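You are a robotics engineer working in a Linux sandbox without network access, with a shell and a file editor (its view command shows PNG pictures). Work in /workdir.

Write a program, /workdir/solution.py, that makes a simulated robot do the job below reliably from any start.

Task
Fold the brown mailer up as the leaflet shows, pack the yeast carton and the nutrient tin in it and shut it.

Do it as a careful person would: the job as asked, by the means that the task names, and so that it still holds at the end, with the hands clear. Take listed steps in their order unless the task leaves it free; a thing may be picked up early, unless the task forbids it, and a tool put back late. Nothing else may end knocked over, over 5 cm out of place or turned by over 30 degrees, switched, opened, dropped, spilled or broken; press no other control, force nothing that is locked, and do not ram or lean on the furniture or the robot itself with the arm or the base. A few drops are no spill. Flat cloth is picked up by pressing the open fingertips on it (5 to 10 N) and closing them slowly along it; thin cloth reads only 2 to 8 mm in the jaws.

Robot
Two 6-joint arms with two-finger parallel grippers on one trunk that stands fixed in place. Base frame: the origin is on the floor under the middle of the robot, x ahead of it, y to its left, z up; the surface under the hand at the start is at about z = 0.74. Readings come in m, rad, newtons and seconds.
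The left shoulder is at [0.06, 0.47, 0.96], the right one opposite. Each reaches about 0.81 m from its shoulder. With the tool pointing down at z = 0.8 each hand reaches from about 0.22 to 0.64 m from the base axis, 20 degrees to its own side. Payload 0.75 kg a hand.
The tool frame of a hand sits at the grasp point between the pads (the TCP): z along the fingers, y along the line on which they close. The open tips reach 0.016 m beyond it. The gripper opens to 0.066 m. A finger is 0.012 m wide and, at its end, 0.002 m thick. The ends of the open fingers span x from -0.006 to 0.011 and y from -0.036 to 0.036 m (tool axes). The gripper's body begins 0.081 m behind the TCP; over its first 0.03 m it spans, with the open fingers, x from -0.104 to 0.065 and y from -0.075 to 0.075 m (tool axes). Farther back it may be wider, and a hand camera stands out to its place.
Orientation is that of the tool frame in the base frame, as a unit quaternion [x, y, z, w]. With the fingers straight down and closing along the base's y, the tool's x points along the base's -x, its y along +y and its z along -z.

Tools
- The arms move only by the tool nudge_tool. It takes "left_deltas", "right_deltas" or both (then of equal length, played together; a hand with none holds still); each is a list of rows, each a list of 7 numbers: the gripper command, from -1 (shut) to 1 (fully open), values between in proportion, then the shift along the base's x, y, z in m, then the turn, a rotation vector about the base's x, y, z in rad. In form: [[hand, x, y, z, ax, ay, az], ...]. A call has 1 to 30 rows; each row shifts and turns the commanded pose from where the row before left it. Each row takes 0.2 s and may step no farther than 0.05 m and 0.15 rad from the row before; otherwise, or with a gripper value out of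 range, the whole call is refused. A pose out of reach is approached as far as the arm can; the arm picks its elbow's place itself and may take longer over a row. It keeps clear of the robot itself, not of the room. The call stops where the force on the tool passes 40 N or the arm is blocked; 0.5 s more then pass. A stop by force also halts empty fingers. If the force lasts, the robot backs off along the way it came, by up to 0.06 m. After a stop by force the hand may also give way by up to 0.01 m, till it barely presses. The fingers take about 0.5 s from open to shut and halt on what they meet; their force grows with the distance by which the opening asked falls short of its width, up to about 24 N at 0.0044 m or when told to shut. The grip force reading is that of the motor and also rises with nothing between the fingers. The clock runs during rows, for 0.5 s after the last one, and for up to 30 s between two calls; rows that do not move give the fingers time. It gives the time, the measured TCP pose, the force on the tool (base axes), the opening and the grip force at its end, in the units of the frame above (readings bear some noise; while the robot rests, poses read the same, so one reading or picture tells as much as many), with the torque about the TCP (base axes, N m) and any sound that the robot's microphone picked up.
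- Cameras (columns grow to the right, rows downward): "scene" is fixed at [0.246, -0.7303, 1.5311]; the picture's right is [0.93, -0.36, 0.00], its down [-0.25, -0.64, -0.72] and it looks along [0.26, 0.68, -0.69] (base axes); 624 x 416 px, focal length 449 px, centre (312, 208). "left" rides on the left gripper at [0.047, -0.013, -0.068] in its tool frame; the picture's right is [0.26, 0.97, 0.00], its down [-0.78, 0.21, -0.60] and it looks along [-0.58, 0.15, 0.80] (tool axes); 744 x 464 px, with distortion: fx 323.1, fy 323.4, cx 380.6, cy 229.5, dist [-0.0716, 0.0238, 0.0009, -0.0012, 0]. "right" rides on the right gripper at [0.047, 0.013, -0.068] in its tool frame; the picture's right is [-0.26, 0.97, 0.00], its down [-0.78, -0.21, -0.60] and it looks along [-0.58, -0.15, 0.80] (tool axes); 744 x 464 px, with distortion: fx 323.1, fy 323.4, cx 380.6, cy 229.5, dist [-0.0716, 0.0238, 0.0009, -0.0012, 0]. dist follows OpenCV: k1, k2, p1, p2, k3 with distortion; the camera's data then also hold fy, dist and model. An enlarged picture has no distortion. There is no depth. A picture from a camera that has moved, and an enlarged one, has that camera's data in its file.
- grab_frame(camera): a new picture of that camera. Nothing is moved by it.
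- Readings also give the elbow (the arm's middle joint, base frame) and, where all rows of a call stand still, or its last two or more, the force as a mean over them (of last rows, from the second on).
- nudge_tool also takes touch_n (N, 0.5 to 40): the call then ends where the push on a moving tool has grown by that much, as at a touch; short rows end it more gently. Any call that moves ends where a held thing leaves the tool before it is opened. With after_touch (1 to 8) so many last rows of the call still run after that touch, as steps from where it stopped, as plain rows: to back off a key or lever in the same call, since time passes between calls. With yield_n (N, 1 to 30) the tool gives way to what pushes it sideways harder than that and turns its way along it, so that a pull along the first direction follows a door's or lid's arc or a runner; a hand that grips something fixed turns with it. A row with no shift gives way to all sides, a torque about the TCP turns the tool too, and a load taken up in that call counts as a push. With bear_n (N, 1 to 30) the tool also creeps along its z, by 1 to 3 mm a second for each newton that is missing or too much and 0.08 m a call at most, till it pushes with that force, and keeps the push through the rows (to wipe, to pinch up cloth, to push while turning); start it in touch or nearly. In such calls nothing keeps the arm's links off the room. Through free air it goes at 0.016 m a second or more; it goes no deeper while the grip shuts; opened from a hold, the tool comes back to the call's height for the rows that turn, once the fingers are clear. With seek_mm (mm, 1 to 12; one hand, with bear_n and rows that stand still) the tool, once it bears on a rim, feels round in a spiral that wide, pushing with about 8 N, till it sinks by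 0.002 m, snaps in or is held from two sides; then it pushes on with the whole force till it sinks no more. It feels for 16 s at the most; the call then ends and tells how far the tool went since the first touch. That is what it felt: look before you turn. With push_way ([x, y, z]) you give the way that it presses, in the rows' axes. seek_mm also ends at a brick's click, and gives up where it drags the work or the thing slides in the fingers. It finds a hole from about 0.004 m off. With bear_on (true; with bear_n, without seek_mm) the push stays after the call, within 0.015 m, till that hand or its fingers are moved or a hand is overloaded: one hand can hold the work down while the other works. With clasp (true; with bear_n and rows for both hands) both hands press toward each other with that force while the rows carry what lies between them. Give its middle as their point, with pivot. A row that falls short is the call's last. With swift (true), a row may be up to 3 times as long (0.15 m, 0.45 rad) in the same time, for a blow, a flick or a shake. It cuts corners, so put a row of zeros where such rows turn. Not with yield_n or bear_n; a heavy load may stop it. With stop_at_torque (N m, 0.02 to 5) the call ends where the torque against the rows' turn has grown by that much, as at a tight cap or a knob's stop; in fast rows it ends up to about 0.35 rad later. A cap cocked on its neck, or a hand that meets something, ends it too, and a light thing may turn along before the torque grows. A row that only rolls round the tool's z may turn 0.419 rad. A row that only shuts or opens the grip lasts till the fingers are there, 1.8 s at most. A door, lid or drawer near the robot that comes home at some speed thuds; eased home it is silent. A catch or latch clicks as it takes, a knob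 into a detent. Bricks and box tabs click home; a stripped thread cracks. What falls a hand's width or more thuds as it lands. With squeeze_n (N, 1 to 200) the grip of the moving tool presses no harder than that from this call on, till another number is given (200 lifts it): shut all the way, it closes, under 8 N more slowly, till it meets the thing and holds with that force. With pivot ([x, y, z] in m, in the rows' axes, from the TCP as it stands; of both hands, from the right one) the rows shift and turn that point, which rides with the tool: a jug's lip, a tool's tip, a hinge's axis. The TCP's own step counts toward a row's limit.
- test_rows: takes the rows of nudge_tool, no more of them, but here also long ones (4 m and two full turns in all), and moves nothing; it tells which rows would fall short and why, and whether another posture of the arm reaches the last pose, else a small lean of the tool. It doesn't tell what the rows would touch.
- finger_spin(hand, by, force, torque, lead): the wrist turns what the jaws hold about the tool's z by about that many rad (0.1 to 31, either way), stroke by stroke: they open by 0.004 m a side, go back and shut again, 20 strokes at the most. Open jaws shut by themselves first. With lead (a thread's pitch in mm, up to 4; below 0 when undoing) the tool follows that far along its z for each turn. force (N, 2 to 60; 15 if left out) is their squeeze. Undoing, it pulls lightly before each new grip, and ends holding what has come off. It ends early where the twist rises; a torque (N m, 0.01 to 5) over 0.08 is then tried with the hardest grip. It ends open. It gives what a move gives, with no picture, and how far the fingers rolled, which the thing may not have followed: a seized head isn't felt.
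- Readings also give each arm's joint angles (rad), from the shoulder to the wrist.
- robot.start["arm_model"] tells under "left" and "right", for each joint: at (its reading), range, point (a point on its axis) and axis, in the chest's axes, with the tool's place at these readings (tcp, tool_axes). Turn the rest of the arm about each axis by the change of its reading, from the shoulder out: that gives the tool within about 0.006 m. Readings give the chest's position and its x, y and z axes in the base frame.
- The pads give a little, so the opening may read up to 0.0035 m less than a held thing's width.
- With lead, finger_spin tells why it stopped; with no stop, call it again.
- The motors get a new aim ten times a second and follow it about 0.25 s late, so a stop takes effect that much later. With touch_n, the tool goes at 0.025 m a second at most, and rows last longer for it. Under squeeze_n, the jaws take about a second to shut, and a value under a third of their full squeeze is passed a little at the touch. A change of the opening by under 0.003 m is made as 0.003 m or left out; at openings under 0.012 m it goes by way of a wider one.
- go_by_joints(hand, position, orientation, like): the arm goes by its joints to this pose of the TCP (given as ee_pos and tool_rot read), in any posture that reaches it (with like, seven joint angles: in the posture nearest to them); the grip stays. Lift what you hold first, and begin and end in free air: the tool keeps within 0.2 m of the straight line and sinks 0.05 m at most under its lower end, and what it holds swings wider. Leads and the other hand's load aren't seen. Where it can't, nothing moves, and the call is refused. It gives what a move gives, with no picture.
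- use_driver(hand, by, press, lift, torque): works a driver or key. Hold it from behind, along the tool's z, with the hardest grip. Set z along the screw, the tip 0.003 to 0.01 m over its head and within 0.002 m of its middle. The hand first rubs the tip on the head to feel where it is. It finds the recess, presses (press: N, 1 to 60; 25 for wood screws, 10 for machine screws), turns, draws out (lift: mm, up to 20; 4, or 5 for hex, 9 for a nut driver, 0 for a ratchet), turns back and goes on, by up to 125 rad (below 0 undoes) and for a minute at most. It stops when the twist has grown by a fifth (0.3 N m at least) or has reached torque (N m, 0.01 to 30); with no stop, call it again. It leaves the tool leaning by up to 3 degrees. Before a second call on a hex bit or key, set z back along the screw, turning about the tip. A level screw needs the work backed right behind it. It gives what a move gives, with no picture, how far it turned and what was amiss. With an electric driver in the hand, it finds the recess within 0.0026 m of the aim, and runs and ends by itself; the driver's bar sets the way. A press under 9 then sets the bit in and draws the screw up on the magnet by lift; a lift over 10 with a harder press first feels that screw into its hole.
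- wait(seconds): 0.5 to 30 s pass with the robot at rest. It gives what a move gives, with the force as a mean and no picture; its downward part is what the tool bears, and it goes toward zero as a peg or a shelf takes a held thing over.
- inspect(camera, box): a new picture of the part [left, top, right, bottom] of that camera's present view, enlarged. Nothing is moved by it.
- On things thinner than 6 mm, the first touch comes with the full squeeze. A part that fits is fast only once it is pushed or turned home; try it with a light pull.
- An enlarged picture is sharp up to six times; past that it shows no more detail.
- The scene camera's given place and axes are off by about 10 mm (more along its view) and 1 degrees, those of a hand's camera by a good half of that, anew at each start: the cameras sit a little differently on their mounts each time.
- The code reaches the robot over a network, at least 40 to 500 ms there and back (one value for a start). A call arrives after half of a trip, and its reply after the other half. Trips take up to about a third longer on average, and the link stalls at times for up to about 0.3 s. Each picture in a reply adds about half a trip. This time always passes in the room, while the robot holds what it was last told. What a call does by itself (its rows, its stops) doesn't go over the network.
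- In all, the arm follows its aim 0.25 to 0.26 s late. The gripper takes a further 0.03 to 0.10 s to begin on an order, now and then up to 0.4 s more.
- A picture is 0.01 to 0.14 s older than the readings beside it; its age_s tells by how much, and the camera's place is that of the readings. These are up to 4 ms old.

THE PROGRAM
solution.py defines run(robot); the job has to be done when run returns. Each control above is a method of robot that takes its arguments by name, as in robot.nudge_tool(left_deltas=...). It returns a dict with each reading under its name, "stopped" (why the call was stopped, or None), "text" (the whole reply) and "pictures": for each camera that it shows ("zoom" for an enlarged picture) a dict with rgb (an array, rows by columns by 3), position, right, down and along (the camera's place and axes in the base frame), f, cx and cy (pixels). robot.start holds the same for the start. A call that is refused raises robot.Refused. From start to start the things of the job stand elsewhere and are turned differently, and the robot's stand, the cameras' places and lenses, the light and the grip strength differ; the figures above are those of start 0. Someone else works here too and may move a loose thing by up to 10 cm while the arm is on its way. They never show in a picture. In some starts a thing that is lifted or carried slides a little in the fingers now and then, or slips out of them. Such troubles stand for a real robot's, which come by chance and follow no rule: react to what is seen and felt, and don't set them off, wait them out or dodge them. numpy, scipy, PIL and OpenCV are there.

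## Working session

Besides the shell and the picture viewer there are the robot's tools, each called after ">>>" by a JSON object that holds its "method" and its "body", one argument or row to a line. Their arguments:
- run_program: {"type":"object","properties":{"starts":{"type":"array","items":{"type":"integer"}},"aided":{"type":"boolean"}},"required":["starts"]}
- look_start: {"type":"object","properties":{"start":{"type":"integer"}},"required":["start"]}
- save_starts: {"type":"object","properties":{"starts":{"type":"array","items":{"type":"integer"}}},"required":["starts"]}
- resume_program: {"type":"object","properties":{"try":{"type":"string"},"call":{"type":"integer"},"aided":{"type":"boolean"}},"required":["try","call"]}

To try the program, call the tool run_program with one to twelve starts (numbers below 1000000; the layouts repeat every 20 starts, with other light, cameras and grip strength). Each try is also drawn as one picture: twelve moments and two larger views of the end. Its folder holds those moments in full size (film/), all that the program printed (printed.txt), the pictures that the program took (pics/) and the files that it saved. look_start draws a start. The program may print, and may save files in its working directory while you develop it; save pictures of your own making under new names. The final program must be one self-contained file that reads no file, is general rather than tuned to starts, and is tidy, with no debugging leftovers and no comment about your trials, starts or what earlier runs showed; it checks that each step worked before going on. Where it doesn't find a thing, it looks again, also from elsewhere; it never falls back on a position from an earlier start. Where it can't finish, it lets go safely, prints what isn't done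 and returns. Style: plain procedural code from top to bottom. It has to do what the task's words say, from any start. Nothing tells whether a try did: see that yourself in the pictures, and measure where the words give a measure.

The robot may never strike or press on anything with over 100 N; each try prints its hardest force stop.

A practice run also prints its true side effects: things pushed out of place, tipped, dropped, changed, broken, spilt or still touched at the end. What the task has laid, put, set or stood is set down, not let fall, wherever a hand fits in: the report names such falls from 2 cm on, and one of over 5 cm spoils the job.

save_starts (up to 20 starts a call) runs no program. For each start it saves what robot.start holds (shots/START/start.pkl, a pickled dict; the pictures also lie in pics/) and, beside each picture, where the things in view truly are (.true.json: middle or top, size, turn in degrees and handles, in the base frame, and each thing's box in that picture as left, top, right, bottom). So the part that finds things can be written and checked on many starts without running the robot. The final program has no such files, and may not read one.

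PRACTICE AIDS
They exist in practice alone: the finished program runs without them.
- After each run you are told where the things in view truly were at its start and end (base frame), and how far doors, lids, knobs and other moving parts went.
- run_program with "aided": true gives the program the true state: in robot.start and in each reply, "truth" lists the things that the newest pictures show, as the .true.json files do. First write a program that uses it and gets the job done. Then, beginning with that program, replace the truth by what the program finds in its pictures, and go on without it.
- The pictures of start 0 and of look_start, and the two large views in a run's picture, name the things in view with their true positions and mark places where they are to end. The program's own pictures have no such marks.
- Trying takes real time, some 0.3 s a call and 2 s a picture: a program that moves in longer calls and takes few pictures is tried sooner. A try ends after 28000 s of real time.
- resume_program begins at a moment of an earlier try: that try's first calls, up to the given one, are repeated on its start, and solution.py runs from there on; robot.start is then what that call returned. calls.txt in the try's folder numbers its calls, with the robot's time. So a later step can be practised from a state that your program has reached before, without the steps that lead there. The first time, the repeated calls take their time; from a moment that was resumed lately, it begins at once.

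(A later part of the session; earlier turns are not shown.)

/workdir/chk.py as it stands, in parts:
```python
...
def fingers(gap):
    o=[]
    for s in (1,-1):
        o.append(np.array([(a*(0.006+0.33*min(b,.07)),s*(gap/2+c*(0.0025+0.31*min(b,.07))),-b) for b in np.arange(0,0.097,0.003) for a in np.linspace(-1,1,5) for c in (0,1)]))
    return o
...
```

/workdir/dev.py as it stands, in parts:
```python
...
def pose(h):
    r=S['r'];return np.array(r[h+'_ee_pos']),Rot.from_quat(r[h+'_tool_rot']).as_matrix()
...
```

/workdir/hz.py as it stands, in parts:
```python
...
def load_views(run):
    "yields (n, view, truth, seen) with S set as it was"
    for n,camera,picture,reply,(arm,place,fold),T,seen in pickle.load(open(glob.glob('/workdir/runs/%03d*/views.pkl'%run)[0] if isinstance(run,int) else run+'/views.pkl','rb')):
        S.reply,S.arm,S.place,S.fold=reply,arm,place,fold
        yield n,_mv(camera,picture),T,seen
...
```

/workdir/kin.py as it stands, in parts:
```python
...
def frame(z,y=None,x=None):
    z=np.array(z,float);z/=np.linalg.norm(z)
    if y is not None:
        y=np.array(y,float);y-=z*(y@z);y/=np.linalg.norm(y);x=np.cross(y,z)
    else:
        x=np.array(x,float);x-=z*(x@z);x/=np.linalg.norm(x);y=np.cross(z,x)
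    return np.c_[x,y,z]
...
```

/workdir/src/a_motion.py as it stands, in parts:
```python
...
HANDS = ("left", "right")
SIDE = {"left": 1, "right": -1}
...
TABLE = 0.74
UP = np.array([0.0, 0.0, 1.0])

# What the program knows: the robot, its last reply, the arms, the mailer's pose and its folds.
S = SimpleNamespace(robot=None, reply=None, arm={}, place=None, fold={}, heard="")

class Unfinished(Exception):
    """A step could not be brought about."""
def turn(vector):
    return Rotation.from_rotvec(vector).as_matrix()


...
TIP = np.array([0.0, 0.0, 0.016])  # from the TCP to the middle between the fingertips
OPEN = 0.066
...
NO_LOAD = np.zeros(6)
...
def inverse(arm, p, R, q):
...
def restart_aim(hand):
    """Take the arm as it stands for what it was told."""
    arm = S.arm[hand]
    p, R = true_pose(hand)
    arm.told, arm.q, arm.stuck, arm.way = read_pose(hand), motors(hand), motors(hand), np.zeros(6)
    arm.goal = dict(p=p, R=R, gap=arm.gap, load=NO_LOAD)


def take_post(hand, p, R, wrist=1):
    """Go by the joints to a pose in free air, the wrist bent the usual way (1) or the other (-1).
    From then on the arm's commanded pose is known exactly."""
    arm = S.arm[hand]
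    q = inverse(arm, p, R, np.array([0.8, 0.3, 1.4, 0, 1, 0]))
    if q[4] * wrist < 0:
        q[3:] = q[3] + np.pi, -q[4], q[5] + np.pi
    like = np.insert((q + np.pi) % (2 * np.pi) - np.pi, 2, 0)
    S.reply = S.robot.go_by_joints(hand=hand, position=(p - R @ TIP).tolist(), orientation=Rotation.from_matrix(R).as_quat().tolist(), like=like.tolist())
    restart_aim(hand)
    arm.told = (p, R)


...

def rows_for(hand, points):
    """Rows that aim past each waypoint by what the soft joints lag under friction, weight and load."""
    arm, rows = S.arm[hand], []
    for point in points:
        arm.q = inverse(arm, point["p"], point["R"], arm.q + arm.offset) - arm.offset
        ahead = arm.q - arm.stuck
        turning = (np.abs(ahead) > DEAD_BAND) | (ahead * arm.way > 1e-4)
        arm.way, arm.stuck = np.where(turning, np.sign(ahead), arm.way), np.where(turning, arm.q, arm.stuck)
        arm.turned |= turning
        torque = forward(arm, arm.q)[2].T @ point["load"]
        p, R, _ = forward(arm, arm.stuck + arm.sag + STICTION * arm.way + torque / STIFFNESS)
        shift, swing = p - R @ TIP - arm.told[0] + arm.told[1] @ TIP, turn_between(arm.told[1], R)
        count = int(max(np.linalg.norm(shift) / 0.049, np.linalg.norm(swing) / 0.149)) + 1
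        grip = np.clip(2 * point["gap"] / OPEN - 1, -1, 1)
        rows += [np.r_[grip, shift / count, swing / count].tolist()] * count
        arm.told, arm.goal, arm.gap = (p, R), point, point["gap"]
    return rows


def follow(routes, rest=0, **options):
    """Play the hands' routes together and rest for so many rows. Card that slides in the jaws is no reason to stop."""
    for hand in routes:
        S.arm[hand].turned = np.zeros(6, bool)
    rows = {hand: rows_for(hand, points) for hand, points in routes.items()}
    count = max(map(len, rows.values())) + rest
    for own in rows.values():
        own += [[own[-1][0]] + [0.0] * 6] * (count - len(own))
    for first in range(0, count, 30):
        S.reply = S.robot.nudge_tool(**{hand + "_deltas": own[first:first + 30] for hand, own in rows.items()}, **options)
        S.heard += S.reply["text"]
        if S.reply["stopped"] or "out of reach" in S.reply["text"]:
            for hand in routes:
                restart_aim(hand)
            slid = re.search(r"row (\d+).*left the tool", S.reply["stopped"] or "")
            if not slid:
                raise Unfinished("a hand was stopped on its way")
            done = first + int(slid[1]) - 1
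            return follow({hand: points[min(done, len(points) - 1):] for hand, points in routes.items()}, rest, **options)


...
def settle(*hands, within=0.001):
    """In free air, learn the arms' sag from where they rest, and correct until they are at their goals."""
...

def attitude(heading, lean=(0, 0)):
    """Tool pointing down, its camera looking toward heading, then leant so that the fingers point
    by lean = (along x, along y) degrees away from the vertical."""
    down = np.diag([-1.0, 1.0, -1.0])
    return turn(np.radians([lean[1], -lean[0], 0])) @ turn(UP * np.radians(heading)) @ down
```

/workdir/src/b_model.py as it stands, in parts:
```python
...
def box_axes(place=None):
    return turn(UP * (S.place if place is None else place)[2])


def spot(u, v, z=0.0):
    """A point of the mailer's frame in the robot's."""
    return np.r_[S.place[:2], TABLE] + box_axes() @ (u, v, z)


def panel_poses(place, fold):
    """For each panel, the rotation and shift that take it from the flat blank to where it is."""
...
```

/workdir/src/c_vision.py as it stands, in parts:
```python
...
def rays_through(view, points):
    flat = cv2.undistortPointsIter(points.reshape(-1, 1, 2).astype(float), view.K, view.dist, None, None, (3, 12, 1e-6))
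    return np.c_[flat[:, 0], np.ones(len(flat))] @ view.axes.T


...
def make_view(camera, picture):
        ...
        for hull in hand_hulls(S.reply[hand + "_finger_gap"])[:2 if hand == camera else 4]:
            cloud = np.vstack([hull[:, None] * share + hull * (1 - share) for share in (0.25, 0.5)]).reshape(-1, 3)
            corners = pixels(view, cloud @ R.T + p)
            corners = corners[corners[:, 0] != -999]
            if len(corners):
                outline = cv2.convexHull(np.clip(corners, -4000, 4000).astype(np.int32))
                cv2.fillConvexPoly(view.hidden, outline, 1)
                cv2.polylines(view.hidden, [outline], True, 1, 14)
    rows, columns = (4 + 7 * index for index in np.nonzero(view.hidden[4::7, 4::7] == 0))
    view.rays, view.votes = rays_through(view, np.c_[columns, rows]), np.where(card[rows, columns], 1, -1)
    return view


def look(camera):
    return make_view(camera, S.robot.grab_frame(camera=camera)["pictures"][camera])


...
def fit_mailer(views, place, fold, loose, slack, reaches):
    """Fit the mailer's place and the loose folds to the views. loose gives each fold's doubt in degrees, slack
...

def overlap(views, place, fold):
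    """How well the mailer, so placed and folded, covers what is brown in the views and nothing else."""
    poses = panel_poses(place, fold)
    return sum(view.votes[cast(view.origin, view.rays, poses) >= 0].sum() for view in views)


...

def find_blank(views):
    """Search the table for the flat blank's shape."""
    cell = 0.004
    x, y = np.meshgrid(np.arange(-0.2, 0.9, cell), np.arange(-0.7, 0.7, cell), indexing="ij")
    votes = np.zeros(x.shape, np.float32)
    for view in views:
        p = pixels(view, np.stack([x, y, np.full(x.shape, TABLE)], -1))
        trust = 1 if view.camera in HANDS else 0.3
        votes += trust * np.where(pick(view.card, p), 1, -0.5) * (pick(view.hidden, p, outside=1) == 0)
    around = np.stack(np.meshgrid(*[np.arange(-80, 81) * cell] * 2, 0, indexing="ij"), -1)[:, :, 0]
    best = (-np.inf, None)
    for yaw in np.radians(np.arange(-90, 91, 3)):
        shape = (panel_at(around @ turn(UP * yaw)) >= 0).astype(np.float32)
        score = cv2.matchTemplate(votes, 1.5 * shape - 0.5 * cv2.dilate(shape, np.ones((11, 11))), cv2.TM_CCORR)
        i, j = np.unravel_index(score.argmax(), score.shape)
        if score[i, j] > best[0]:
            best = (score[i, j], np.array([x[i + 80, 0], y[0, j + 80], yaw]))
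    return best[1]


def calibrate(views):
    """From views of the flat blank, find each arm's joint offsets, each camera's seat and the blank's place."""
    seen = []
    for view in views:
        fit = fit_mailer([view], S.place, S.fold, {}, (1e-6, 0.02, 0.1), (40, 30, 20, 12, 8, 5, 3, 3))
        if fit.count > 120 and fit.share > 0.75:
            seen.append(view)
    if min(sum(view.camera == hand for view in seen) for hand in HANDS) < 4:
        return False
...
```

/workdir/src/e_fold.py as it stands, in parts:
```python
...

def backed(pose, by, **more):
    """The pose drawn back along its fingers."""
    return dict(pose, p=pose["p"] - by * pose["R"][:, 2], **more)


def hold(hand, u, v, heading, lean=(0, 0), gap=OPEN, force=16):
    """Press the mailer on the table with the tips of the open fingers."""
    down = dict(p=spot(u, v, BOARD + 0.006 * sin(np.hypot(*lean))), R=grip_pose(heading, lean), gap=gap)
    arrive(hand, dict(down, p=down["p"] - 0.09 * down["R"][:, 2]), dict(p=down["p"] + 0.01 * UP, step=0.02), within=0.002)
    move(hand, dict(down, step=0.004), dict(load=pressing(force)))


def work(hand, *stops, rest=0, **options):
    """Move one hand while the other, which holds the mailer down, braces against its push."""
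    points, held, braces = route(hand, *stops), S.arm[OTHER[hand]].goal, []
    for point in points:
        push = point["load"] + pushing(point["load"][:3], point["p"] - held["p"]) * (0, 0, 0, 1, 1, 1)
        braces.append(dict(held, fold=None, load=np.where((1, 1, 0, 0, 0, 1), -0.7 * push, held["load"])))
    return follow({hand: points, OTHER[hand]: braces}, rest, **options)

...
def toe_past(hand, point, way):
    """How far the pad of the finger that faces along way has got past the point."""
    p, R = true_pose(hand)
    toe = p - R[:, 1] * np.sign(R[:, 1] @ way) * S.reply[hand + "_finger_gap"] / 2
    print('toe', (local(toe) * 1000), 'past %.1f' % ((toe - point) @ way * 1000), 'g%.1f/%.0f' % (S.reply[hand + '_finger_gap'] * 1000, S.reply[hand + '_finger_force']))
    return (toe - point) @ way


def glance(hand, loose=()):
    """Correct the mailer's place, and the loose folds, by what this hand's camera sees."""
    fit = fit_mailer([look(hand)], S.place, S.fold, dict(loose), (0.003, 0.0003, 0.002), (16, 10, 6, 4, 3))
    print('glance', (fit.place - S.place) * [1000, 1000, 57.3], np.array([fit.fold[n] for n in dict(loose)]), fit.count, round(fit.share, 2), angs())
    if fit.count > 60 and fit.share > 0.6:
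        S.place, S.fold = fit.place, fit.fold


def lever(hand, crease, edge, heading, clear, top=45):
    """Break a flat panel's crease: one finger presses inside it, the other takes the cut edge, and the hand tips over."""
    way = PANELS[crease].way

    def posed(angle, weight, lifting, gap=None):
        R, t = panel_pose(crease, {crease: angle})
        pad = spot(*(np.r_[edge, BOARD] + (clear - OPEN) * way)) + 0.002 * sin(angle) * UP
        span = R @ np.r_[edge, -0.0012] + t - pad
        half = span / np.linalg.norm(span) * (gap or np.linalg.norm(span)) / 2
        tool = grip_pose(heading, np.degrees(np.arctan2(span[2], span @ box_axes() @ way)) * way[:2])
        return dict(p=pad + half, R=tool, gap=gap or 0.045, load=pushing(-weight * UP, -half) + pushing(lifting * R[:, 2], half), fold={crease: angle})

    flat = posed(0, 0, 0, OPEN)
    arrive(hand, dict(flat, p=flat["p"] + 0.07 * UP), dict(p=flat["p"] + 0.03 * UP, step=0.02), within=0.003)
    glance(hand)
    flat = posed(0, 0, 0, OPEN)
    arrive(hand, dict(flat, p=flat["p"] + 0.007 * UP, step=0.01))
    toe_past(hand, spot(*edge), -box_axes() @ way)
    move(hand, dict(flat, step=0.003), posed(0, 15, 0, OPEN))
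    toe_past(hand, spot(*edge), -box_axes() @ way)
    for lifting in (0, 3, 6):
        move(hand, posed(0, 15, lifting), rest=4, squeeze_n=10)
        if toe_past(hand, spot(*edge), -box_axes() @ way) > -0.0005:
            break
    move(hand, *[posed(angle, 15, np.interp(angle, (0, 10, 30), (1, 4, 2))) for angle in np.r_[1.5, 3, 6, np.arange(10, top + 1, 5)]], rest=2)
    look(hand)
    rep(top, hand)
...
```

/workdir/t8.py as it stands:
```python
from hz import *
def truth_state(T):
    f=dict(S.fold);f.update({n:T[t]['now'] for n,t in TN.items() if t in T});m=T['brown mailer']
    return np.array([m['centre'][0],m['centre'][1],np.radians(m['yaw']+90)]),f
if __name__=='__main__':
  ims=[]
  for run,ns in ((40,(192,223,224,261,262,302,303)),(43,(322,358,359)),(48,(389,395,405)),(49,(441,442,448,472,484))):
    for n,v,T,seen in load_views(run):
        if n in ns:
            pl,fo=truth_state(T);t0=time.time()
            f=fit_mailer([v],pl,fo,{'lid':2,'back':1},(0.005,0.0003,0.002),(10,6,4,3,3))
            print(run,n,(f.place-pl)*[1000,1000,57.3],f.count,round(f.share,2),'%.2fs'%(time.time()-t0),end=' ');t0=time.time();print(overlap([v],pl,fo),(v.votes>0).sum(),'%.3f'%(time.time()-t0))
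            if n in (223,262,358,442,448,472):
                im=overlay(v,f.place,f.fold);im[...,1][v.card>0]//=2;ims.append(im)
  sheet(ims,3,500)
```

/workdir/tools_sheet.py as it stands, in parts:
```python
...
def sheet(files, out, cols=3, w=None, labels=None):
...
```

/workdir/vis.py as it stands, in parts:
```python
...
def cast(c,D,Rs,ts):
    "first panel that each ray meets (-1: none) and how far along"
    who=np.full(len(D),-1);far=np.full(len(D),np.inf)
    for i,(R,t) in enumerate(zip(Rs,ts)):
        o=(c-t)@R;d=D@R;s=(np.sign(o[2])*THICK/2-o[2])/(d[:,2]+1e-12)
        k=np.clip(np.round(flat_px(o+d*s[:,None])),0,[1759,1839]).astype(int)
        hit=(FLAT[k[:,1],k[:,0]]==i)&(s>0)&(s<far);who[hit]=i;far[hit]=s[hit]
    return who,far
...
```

```bash
cd /workdir; cp -r src src_bak2; python3 - <<'E'
import re
p='src/c_vision.py';s=open(p).read()
s=s.replace('''    rows, columns = (4 + 7 * index for index in np.nonzero(view.hidden[4::7, 4::7] == 0))
    view.rays, view.votes = rays_through(view, np.c_[columns, rows]), np.where(card[rows, columns], 1, -1)
''','''    rows, columns = (2 + 5 * index for index in np.nonzero(view.hidden[2::5, 2::5] == 0))
    view.rays, view.on_card, view.shade = rays_through(view, np.c_[columns, rows]), card[rows, columns], np.log(r[rows, columns] + 10)
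''')
a=s.index('def overlap(');b=s.index('def find_blank')
s=s[:a]+'''def misfit(views, place, fold):
    """How badly the mailer, so placed and folded, explains the views: it should cover what is brown, each panel in one shade."""
    poses, total = panel_poses(place, fold), 0.0
    for view in views:
        panel = cast(view.origin, view.rays, poses)
        both = (panel >= 0) & view.on_card
        shades = np.bincount(panel[both], view.shade[both], len(NAMES)) / np.maximum(np.bincount(panel[both], None, len(NAMES)), 1)
        total += np.sum((panel >= 0) != view.on_card) + np.minimum(4 * np.abs(view.shade[both] - shades[panel[both]]), 0.8).sum()
    return total


def search_place(views, place, fold):
    best = misfit(views, place, fold)
    for step in (0.03, 0.015, 0.007, 0.003):
        while True:
            near = [place + way * step * (1, 1, 6) for way in np.vstack([np.eye(3), -np.eye(3)])]
            scores = [misfit(views, other, fold) for other in near]
            if min(scores) > best - 4:
                break
            place, best = near[np.argmin(scores)], min(scores)
    return place


def search_folds(views, place, fold, names):
    """Try each named fold through its range; it leaves what is expected only for a clearly better fit."""
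    expected = fold
    for changes in (np.arange(-120, 121, 8), np.arange(-12, 13, 3)):
        for name in names:
            angles = fold[name] + changes
            angles = angles[(angles > -20) & (angles < 125)]
            scores = [misfit(views, place, {**fold, name: angle}) + 0.15 * abs(angle - expected[name]) for angle in angles]
            fold = {**fold, name: angles[np.argmin(scores)]}
    return fold


'''+s[b:]
open(p,'w').write(s)
E
cat > t9.py <<'E'
from t8 import *
EARS=[n for n in NAMES if 'ear' in n]
ims=[]
for run in (40,43):
  vs=[];last=-9
  for n,v,T,seen in load_views(run):
    if v.camera=='scene' or abs(S.arm[v.camera].goal['p'][2]-0.94)>0.005: continue
    vs=vs+[v] if n==last+1 else [v];last=n
    if len(vs)==2:
        pl,fo=truth_state(T);t0=time.time()
        f=fit_mailer(vs,pl,fo,{'lid':2,'back':1},(0.005,0.0007,0.003),(10,6,4,3,3))
        r=[search_folds(vs,f.place,{**f.fold,**dict.fromkeys(EARS,a)},EARS) for a in (0,89)]
        print(run,n,np.array([fo[e] for e in EARS]),*[np.array([q[e] for e in EARS]) for q in r],'%.1fs'%(time.time()-t0),round(misfit(vs,f.place,f.fold)),sum(v.on_card.sum() for v in vs))
        ims+=[v.rgb[...,::-1].astype('u1') for v in vs]
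sheet(ims[-6:],3,500)
E
python3 t9.py
```

```text
40 193 [-3.  -0.9 -3.  -0.9] [ 0 -3  8  0] [92 -1 89 -2] 1.6s 1016 3554
40 224 [-3.  83.9 -3.  -0.8] [ 0 67 11 -3] [97 67 89 -1] 1.5s 972 3571
40 262 [-3.  83.9 -3.  85.1] [ 2 70  8 83] [97 70 89 84] 1.5s 931 3499
40 283 [86.1 83.8 -3.  85.1] [ 0 69  8 75] [65 86 89 73] 1.5s 928 3498
40 303 [86.1 83.8 87.5 85.1] [ 0 64  0 91] [65 83 65 92] 1.3s 937 3462
```

View /workdir/v/s1.png

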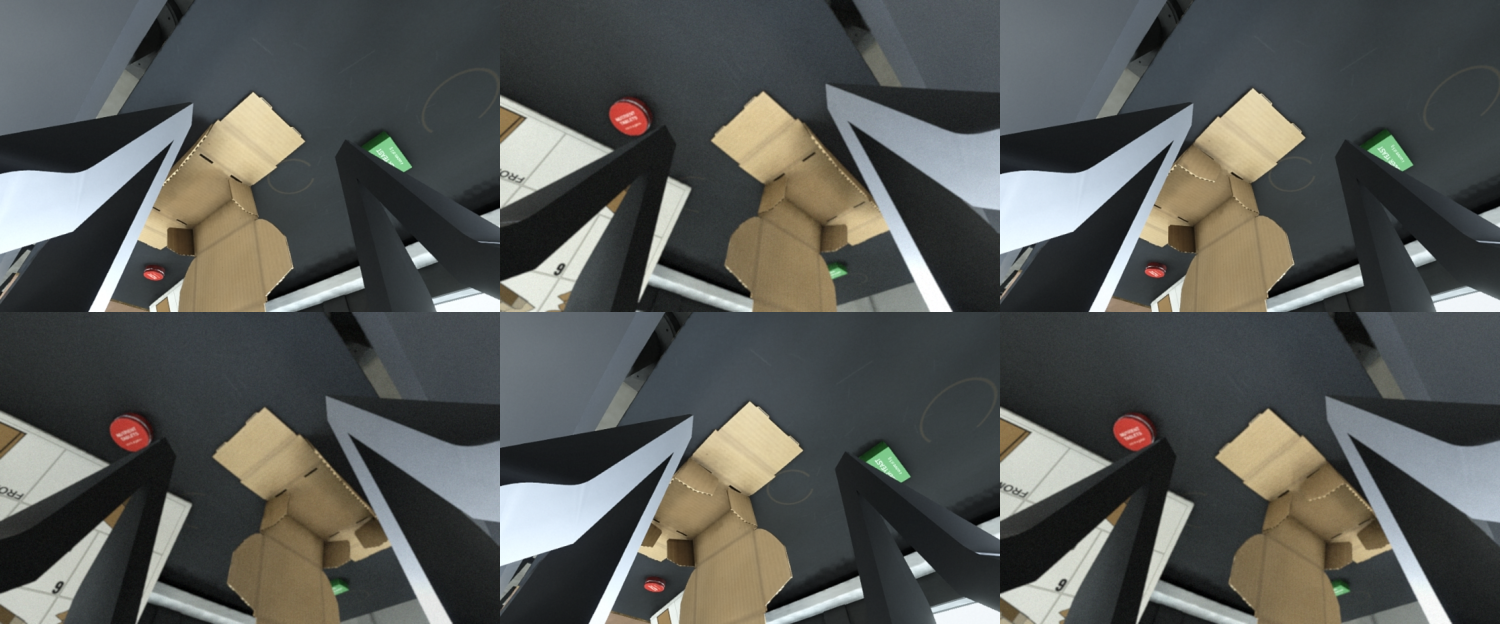

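```bash
cd /workdir; python3 - <<'E'
import re
def sub(p,a,b,n=1):
    s=open(p).read();assert a in s,(p,a);open(p,'w').write(s.replace(a,b) if n==0 else s.replace(a,b,n))
def cut(p,a,b,new):
    s=open(p).read();i=s.index(a);j=s.index(b,i) if b else len(s);open(p,'w').write(s[:i]+new+s[j:])
A='src/a_motion.py'
cut(A,'def take_post','def rows_for','''def posture(arm, p, R):
    """The joint angles for a pose, with the wrist bent the usual way."""
    q = inverse(arm, p, R, np.array([np.arctan2(*(p - arm.points[0])[1::-1]) * arm.axes[0, 2], 0.3, 1.4, 0, 1, 0]))
    if q[4] < 0:
        q[3:] = q[3] + np.pi, -q[4], q[5] + np.pi
    return (q + np.pi) % (2 * np.pi) - np.pi


def take_post(hand, pose):
    """Go by the joints to a pose in free air. From then on the arm's commanded pose is known exactly."""
    p, R = pose["p"], pose["R"]
    S.reply = S.robot.go_by_joints(hand=hand, position=(p - R @ TIP).tolist(), orientation=Rotation.from_matrix(R).as_quat().tolist(),
                                   like=np.insert(posture(S.arm[hand], p, R), 2, 0).tolist())
    restart_aim(hand)
    S.arm[hand].told = (p, R)


def attitude(heading, lean=(0, 0)):
    """Tool pointing down, its camera looking toward heading, then leant so that the fingers point
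    by lean = (along x, along y) degrees away from the vertical."""
    return turn(np.radians([lean[1], -lean[0], 0])) @ turn(UP * np.radians(heading)) @ np.diag([-1.0, 1.0, -1.0])


def heading_and_lean(hand, R):
    """The reverse of attitude, with the heading inside the range of this hand's wrist."""
    level = np.hypot(*R[:2, 2]) + 1e-12
    lean = np.degrees(np.arctan2(level, -R[2, 2])) * R[:2, 2] / level
    x, y, _ = R[:, 0] @ attitude(0, lean)
    least = -180 - 51 * SIDE[hand]
    return np.r_[(np.degrees(np.arctan2(-y, x)) - least) % 360 + least, lean]


def route(hand, *stops, step=0.04):
    """Evenly spaced waypoints through the stops; a stop names what changes of p, R, gap and load, and may set the step."""
    points, last = [], S.arm[hand].goal
    for stop in stops:
        goal = {**last, **stop}
        pace = goal.pop("step", step)
        old, new = heading_and_lean(hand, last["R"]), heading_and_lean(hand, goal["R"])
        count = int(max(np.linalg.norm(goal["p"] - last["p"]) / pace, np.linalg.norm(new - old) / min(7.5, 460 * pace),
                        np.linalg.norm(goal["load"] - last["load"]) / 3) + 0.999) or 1
        for share in np.arange(1, count + 1) / count:
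            point = {key: last[key] + (goal[key] - last[key]) * share for key in ("p", "gap", "load")}
            heading, *lean = old + (new - old) * share
            points.append(dict(point, R=attitude(heading, lean), fold=goal.get("fold"), place=goal.get("place")))
        last = goal
    return points


''')
s=open(A).read();i=s.rindex('\n\ndef attitude');open(A,'w').write(s[:i]+'''

def backed(pose, by, **more):
    """The pose drawn back along its fingers."""
    return dict(pose, p=pose["p"] - by * pose["R"][:, 2], **more)


def lifted(pose, by, **more):
    return dict(pose, p=pose["p"] + by * UP, **more)


def pushing(force, arm=(0, 0, 0)):
    """The load of a force put out at the end of arm, counted from between the fingertips."""
    return np.r_[force, np.cross(arm, force)]


def pressing(force):
    return pushing(-force * UP)
''')
sub(A,'def follow(routes, rest=0, **options):\n    """Play the hands\' routes together and rest for so many rows. Card that slides in the jaws is no reason to stop."""',
 'def follow(routes, rest=0, carrying=False, **options):\n    """Play the hands\' routes together and rest for so many rows. Card that slides in the jaws is no reason to stop."""')
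sub(A,'if not slid:','if carrying or not slid:')
sub(A,'fold={}, heard="")','fold={}, goods={}, heard="")')
sub(A,"the mailer's pose and its folds.","the mailer's place and folds, the goods' places.")

open('src/d_prepare.py','w').write('''

# ---------------------------------------------------------------- keeping track of the mailer

# Places (x, y, turn) of the mailer at which both arms reach what a step needs.
NEAR_PLACE, FAR_PLACE, LEFT_PLACE, MID_PLACE = np.array([(0.332, 0.07, 0), (0.383, 0.125, 0), (0.33, 0.15, 0), (0.36, 0.09, 0)])

# Fingertip place (u, v, z), heading and lean of the left hand for each calibration view; the right hand mirrors them.
SURVEY = (((-0.05, 0.16, 0.13), -45, (0, 0)), ((-0.06, 0.13, 0.07), 0, (-15, -25)), ((0.04, 0.19, 0.08), -90, (25, 10)),
          ((0.12, 0.13, 0.10), -150, (10, -10)), ((0.05, 0.13, 0.07), -100, (-15, -25)), ((0.0, 0.2, 0.07), -70, (5, -40)))


def grip_pose(heading, lean=(0, 0)):
    """An attitude given in the mailer's frame."""
    return box_axes() @ attitude(heading, lean)


def viewing(hand, target, bearing, distance=0.38):
    """The pose from which the hand's camera, looking along bearing, sees the target clear of the fingers."""
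    s = SIDE[hand]
    R = turn(UP * np.radians(bearing - 10 * s)) @ attitude(0, (12, 0))
    return dict(p=target - R @ (distance * np.array([-0.40, 0.11 * s, 0.91]) + (0.047, -0.013 * s, -0.084)), R=R, gap=OPEN, load=NO_LOAD)


def overlooking(hand, bearing=80):
    return viewing(hand, np.r_[np.clip(S.place[:2], (0.33, 0.03), (0.42, 0.2)), TABLE], -SIDE[hand] * bearing)


def look_from_both(poses):
    follow({hand: route(hand, pose) for hand, pose in poses.items()}, rest=4)
    return [look(hand) for hand in HANDS]


def locate_blank():
    for bearing in (60, 85, 45):
        views = look_from_both({hand: overlooking(hand, bearing) for hand in HANDS})
        fit = fit_mailer(views, find_blank(views + [look("scene")]), S.fold, {}, (0.02, 0.006, 0.03), (30, 20, 12, 8, 5, 3))
        if fit.count > 150 and fit.share > 0.6:
            S.place = fit.place
            return
    raise Unfinished("the flat mailer was not found")


def calibrate_arms():
    for _ in range(3):
        locate_blank()
        views = []
        for (u, v, z), heading, lean in SURVEY:
            views += look_from_both({hand: dict(p=np.r_[NEAR_PLACE[:2], TABLE] + (u, s * v, z), R=attitude(s * heading, (lean[0], s * lean[1])))
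                                     for hand, s in SIDE.items()})
        if fit_arms(views):
            return
    raise Unfinished("the cameras' views of the flat mailer did not agree")


def examine(*changed):
    """Measure the mailer's place and the folds that may have changed. Where the views don't fit, look from elsewhere."""
    free = ["lid"] + ["front", "back"] * (S.fold["left inner"] < 80)
    for bearing in (80, 55, 100):
        views = look_from_both({hand: overlooking(hand, bearing) for hand in HANDS})
        place = search_place(views, S.place, S.fold)
        fold = search_folds(views, place, S.fold, changed if bearing == 80 else [*changed, *free])
        fit = fit_mailer(views, place, fold, dict.fromkeys([*changed, *free], 3), (0.006, 0.0007, 0.003), (12, 8, 5, 3, 3))
        if fit.count > 60 and fit.share > 0.7:
            S.place, S.fold = fit.place, fit.fold
            return views
    raise Unfinished("the mailer does not look as it should")


def glance(hand, loose=()):
    """Correct the mailer's place, and the loose folds, by what this hand's camera sees."""
    fit = fit_mailer([look(hand)], S.place, S.fold, dict(loose), (0.003, 0.0003, 0.002), (16, 10, 6, 4, 3))
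    if fit.count > 60 and fit.share > 0.6:
        S.place, S.fold = fit.place, fit.fold


def slide_blank(place):
    """Press the blank with both hands and slide it over the table."""
    start, flat = S.place, S.fold["back"] < 35
    holds = {hand: turn(-UP * start[2] / 2) @ (-0.02, s * 0.1, BOARD) if flat else (-0.015, s * 0.135, BOARD) for hand, s in SIDE.items()}
    follow({hand: route(hand, dict(p=spot(*holds[hand]) + 0.07 * UP, R=attitude(0 if flat else -s * 90, (0, -s * 8)), gap=0),
                        dict(p=spot(*holds[hand]) + 0.015 * UP)) for hand, s in SIDE.items()}, rest=2)
    settle(*HANDS, within=0.003)
    stops = {hand: [dict(p=spot(*holds[hand]), step=0.004, place=start), dict(load=pressing(6))] for hand in HANDS}
    count = int(max(np.linalg.norm(place[:2] - start[:2]) / 0.006, abs(start[2]) / 0.04)) + 1
    for share in np.arange(1, count + 1) / count:
        S.place = start + (place - start) * share
        for hand in HANDS:
            way = spot(*holds[hand]) - stops[hand][0]["p"]
            stops[hand].append(dict(p=spot(*holds[hand]), load=pressing(6) + pushing(3 * way / (np.linalg.norm(way) + 0.005)), place=S.place))
    follow({hand: route(hand, *stops[hand]) for hand in HANDS}, rest=2)
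    follow({hand: route(hand, dict(load=NO_LOAD), dict(p=spot(*holds[hand]) + 0.07 * UP, step=0.015)) for hand in HANDS})


def bring(place):
    for _ in range(4):
        if np.all(np.abs(S.place - place) < (0.009, 0.015, 0.05)):
            return
        slide_blank(place)
        examine()
    raise Unfinished("the mailer would not slide into reach")


def withdraw():
    """After a mishap: let go, draw both hands back into free air and take up a known pose."""
    opened = {hand: dict(S.arm[hand].goal, gap=min(S.reply[hand + "_finger_gap"] + 0.012, OPEN), load=NO_LOAD) for hand in HANDS}
    for routes in ({hand: [pose] * 3 for hand, pose in opened.items()},
                   {hand: [backed(pose, 0.06, step=0.015), lifted(backed(pose, 0.06), 0.06)] for hand, pose in opened.items()},
                   {hand: [overlooking(hand)] for hand in HANDS}):
        with suppress(Unfinished):
            follow({hand: route(hand, *stops) for hand, stops in routes.items()}, squeeze_n=200)
    for hand in HANDS:
        with suppress(S.robot.Refused):
            take_post(hand, overlooking(hand))
''')
sub(A,'import re\n','import re\nfrom contextlib import suppress\n')
sub('src/c_vision.py','def calibrate(views)','def fit_arms(views)')

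F='src/e_fold.py';L='src/f_lid.py'
cut(F,'def backed','def hold(','')
cut(F,'def glance','def lever','')
for p in (F,L):
    s=open(p).read()
    s=re.sub(r"\n *(look\([A-Za-z\[\]]+\);?)?((peek|rep|print)\(.*)?(?<! )(?<!\n)(?=\n)",lambda m:'' if m.group(0).strip() else m.group(0),s)
    open(p,'w').write(s)
sub(F,'    toe_past(hand, spot(*edge), -box_axes() @ way)\n','',0)
E
diff src_bak2/e_fold.py src/e_fold.py | grep '^[<>]' | cut -c1-90; diff src_bak2/f_lid.py src/f_lid.py | grep '^[<>]' | cut -c1-90; python3 -c "
import pickle,numpy as np
st=pickle.load(open('shots/0/start.pkl','rb'))
for h in ('left','right'):
  m=st['arm_model'][h];print(np.round(m['axis'][0],2),m['at'][0],m['point'][0],m['tcp'],m['range'])"
```

```text
< def backed(pose, by, **more):
<     """The pose drawn back along its fingers."""
<     return dict(pose, p=pose["p"] - by * pose["R"][:, 2], **more)
< 
< 
<     print('toe', (local(toe) * 1000), 'past %.1f' % ((toe - point) @ way * 1000), 'g%.1f
< def glance(hand, loose=()):
<     """Correct the mailer's place, and the loose folds, by what this hand's camera sees.
<     fit = fit_mailer([look(hand)], S.place, S.fold, dict(loose), (0.003, 0.0003, 0.002),
<     print('glance', (fit.place - S.place) * [1000, 1000, 57.3], np.array([fit.fold[n] fo
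<     if fit.count > 60 and fit.share > 0.6:
<         S.place, S.fold = fit.place, fit.fold
< 
< 
<     toe_past(hand, spot(*edge), -box_axes() @ way)
<     toe_past(hand, spot(*edge), -box_axes() @ way)
<     look(hand)
<     rep(top, hand)
<         look(hand);rep('pry', hand)
<             look(hand);rep(min(end, a1), hand)
<     rep(top, hand)
<     look(OTHER[hand]);rep('pinched', hand)
<     look(OTHER[hand]);rep(80, hand)
<     look(hand);rep('shut', hand)
<     look(hand);rep('stroke', hand)
<     look(hand);rep('ridge', hand)
<     look(hand);rep('twisted', hand)
<     look(hand);rep('pushed', hand)
<     look(hand);rep('twisted', hand, OTHER[hand])
<         look(hand);rep('lid', hand);print(trail*1000)
<     peek(0, 0, 0.06, 160)
<     look(hand);peek(0, 0, 0.06, 160);rep('shut', hand)
[ 0.  0. -1.] 0.87825 [0.06, 0.47, -0.0481] [0.3146, 0.1632, 0.0831] [[-3.05433, 3.05433], [-1.81514, 1.22173], [0.0, 0.0], [0.03491, 3.10669], [-3.05433, 3.05433], [-1.8326, 2.19911], [-3.05433, 3.05433]]
[0. 0. 1.] 1.07547 [0.06, -0.47, -0.048] [0.2857, -0.0525, 0.1034] [[-3.05433, 3.05433], [-1.81514, 1.22173], [0.0, 0.0], [0.03491, 3.10669], [-3.05433, 3.05433], [-1.8326, 2.19911], [-3.05433, 3.05433]]
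```

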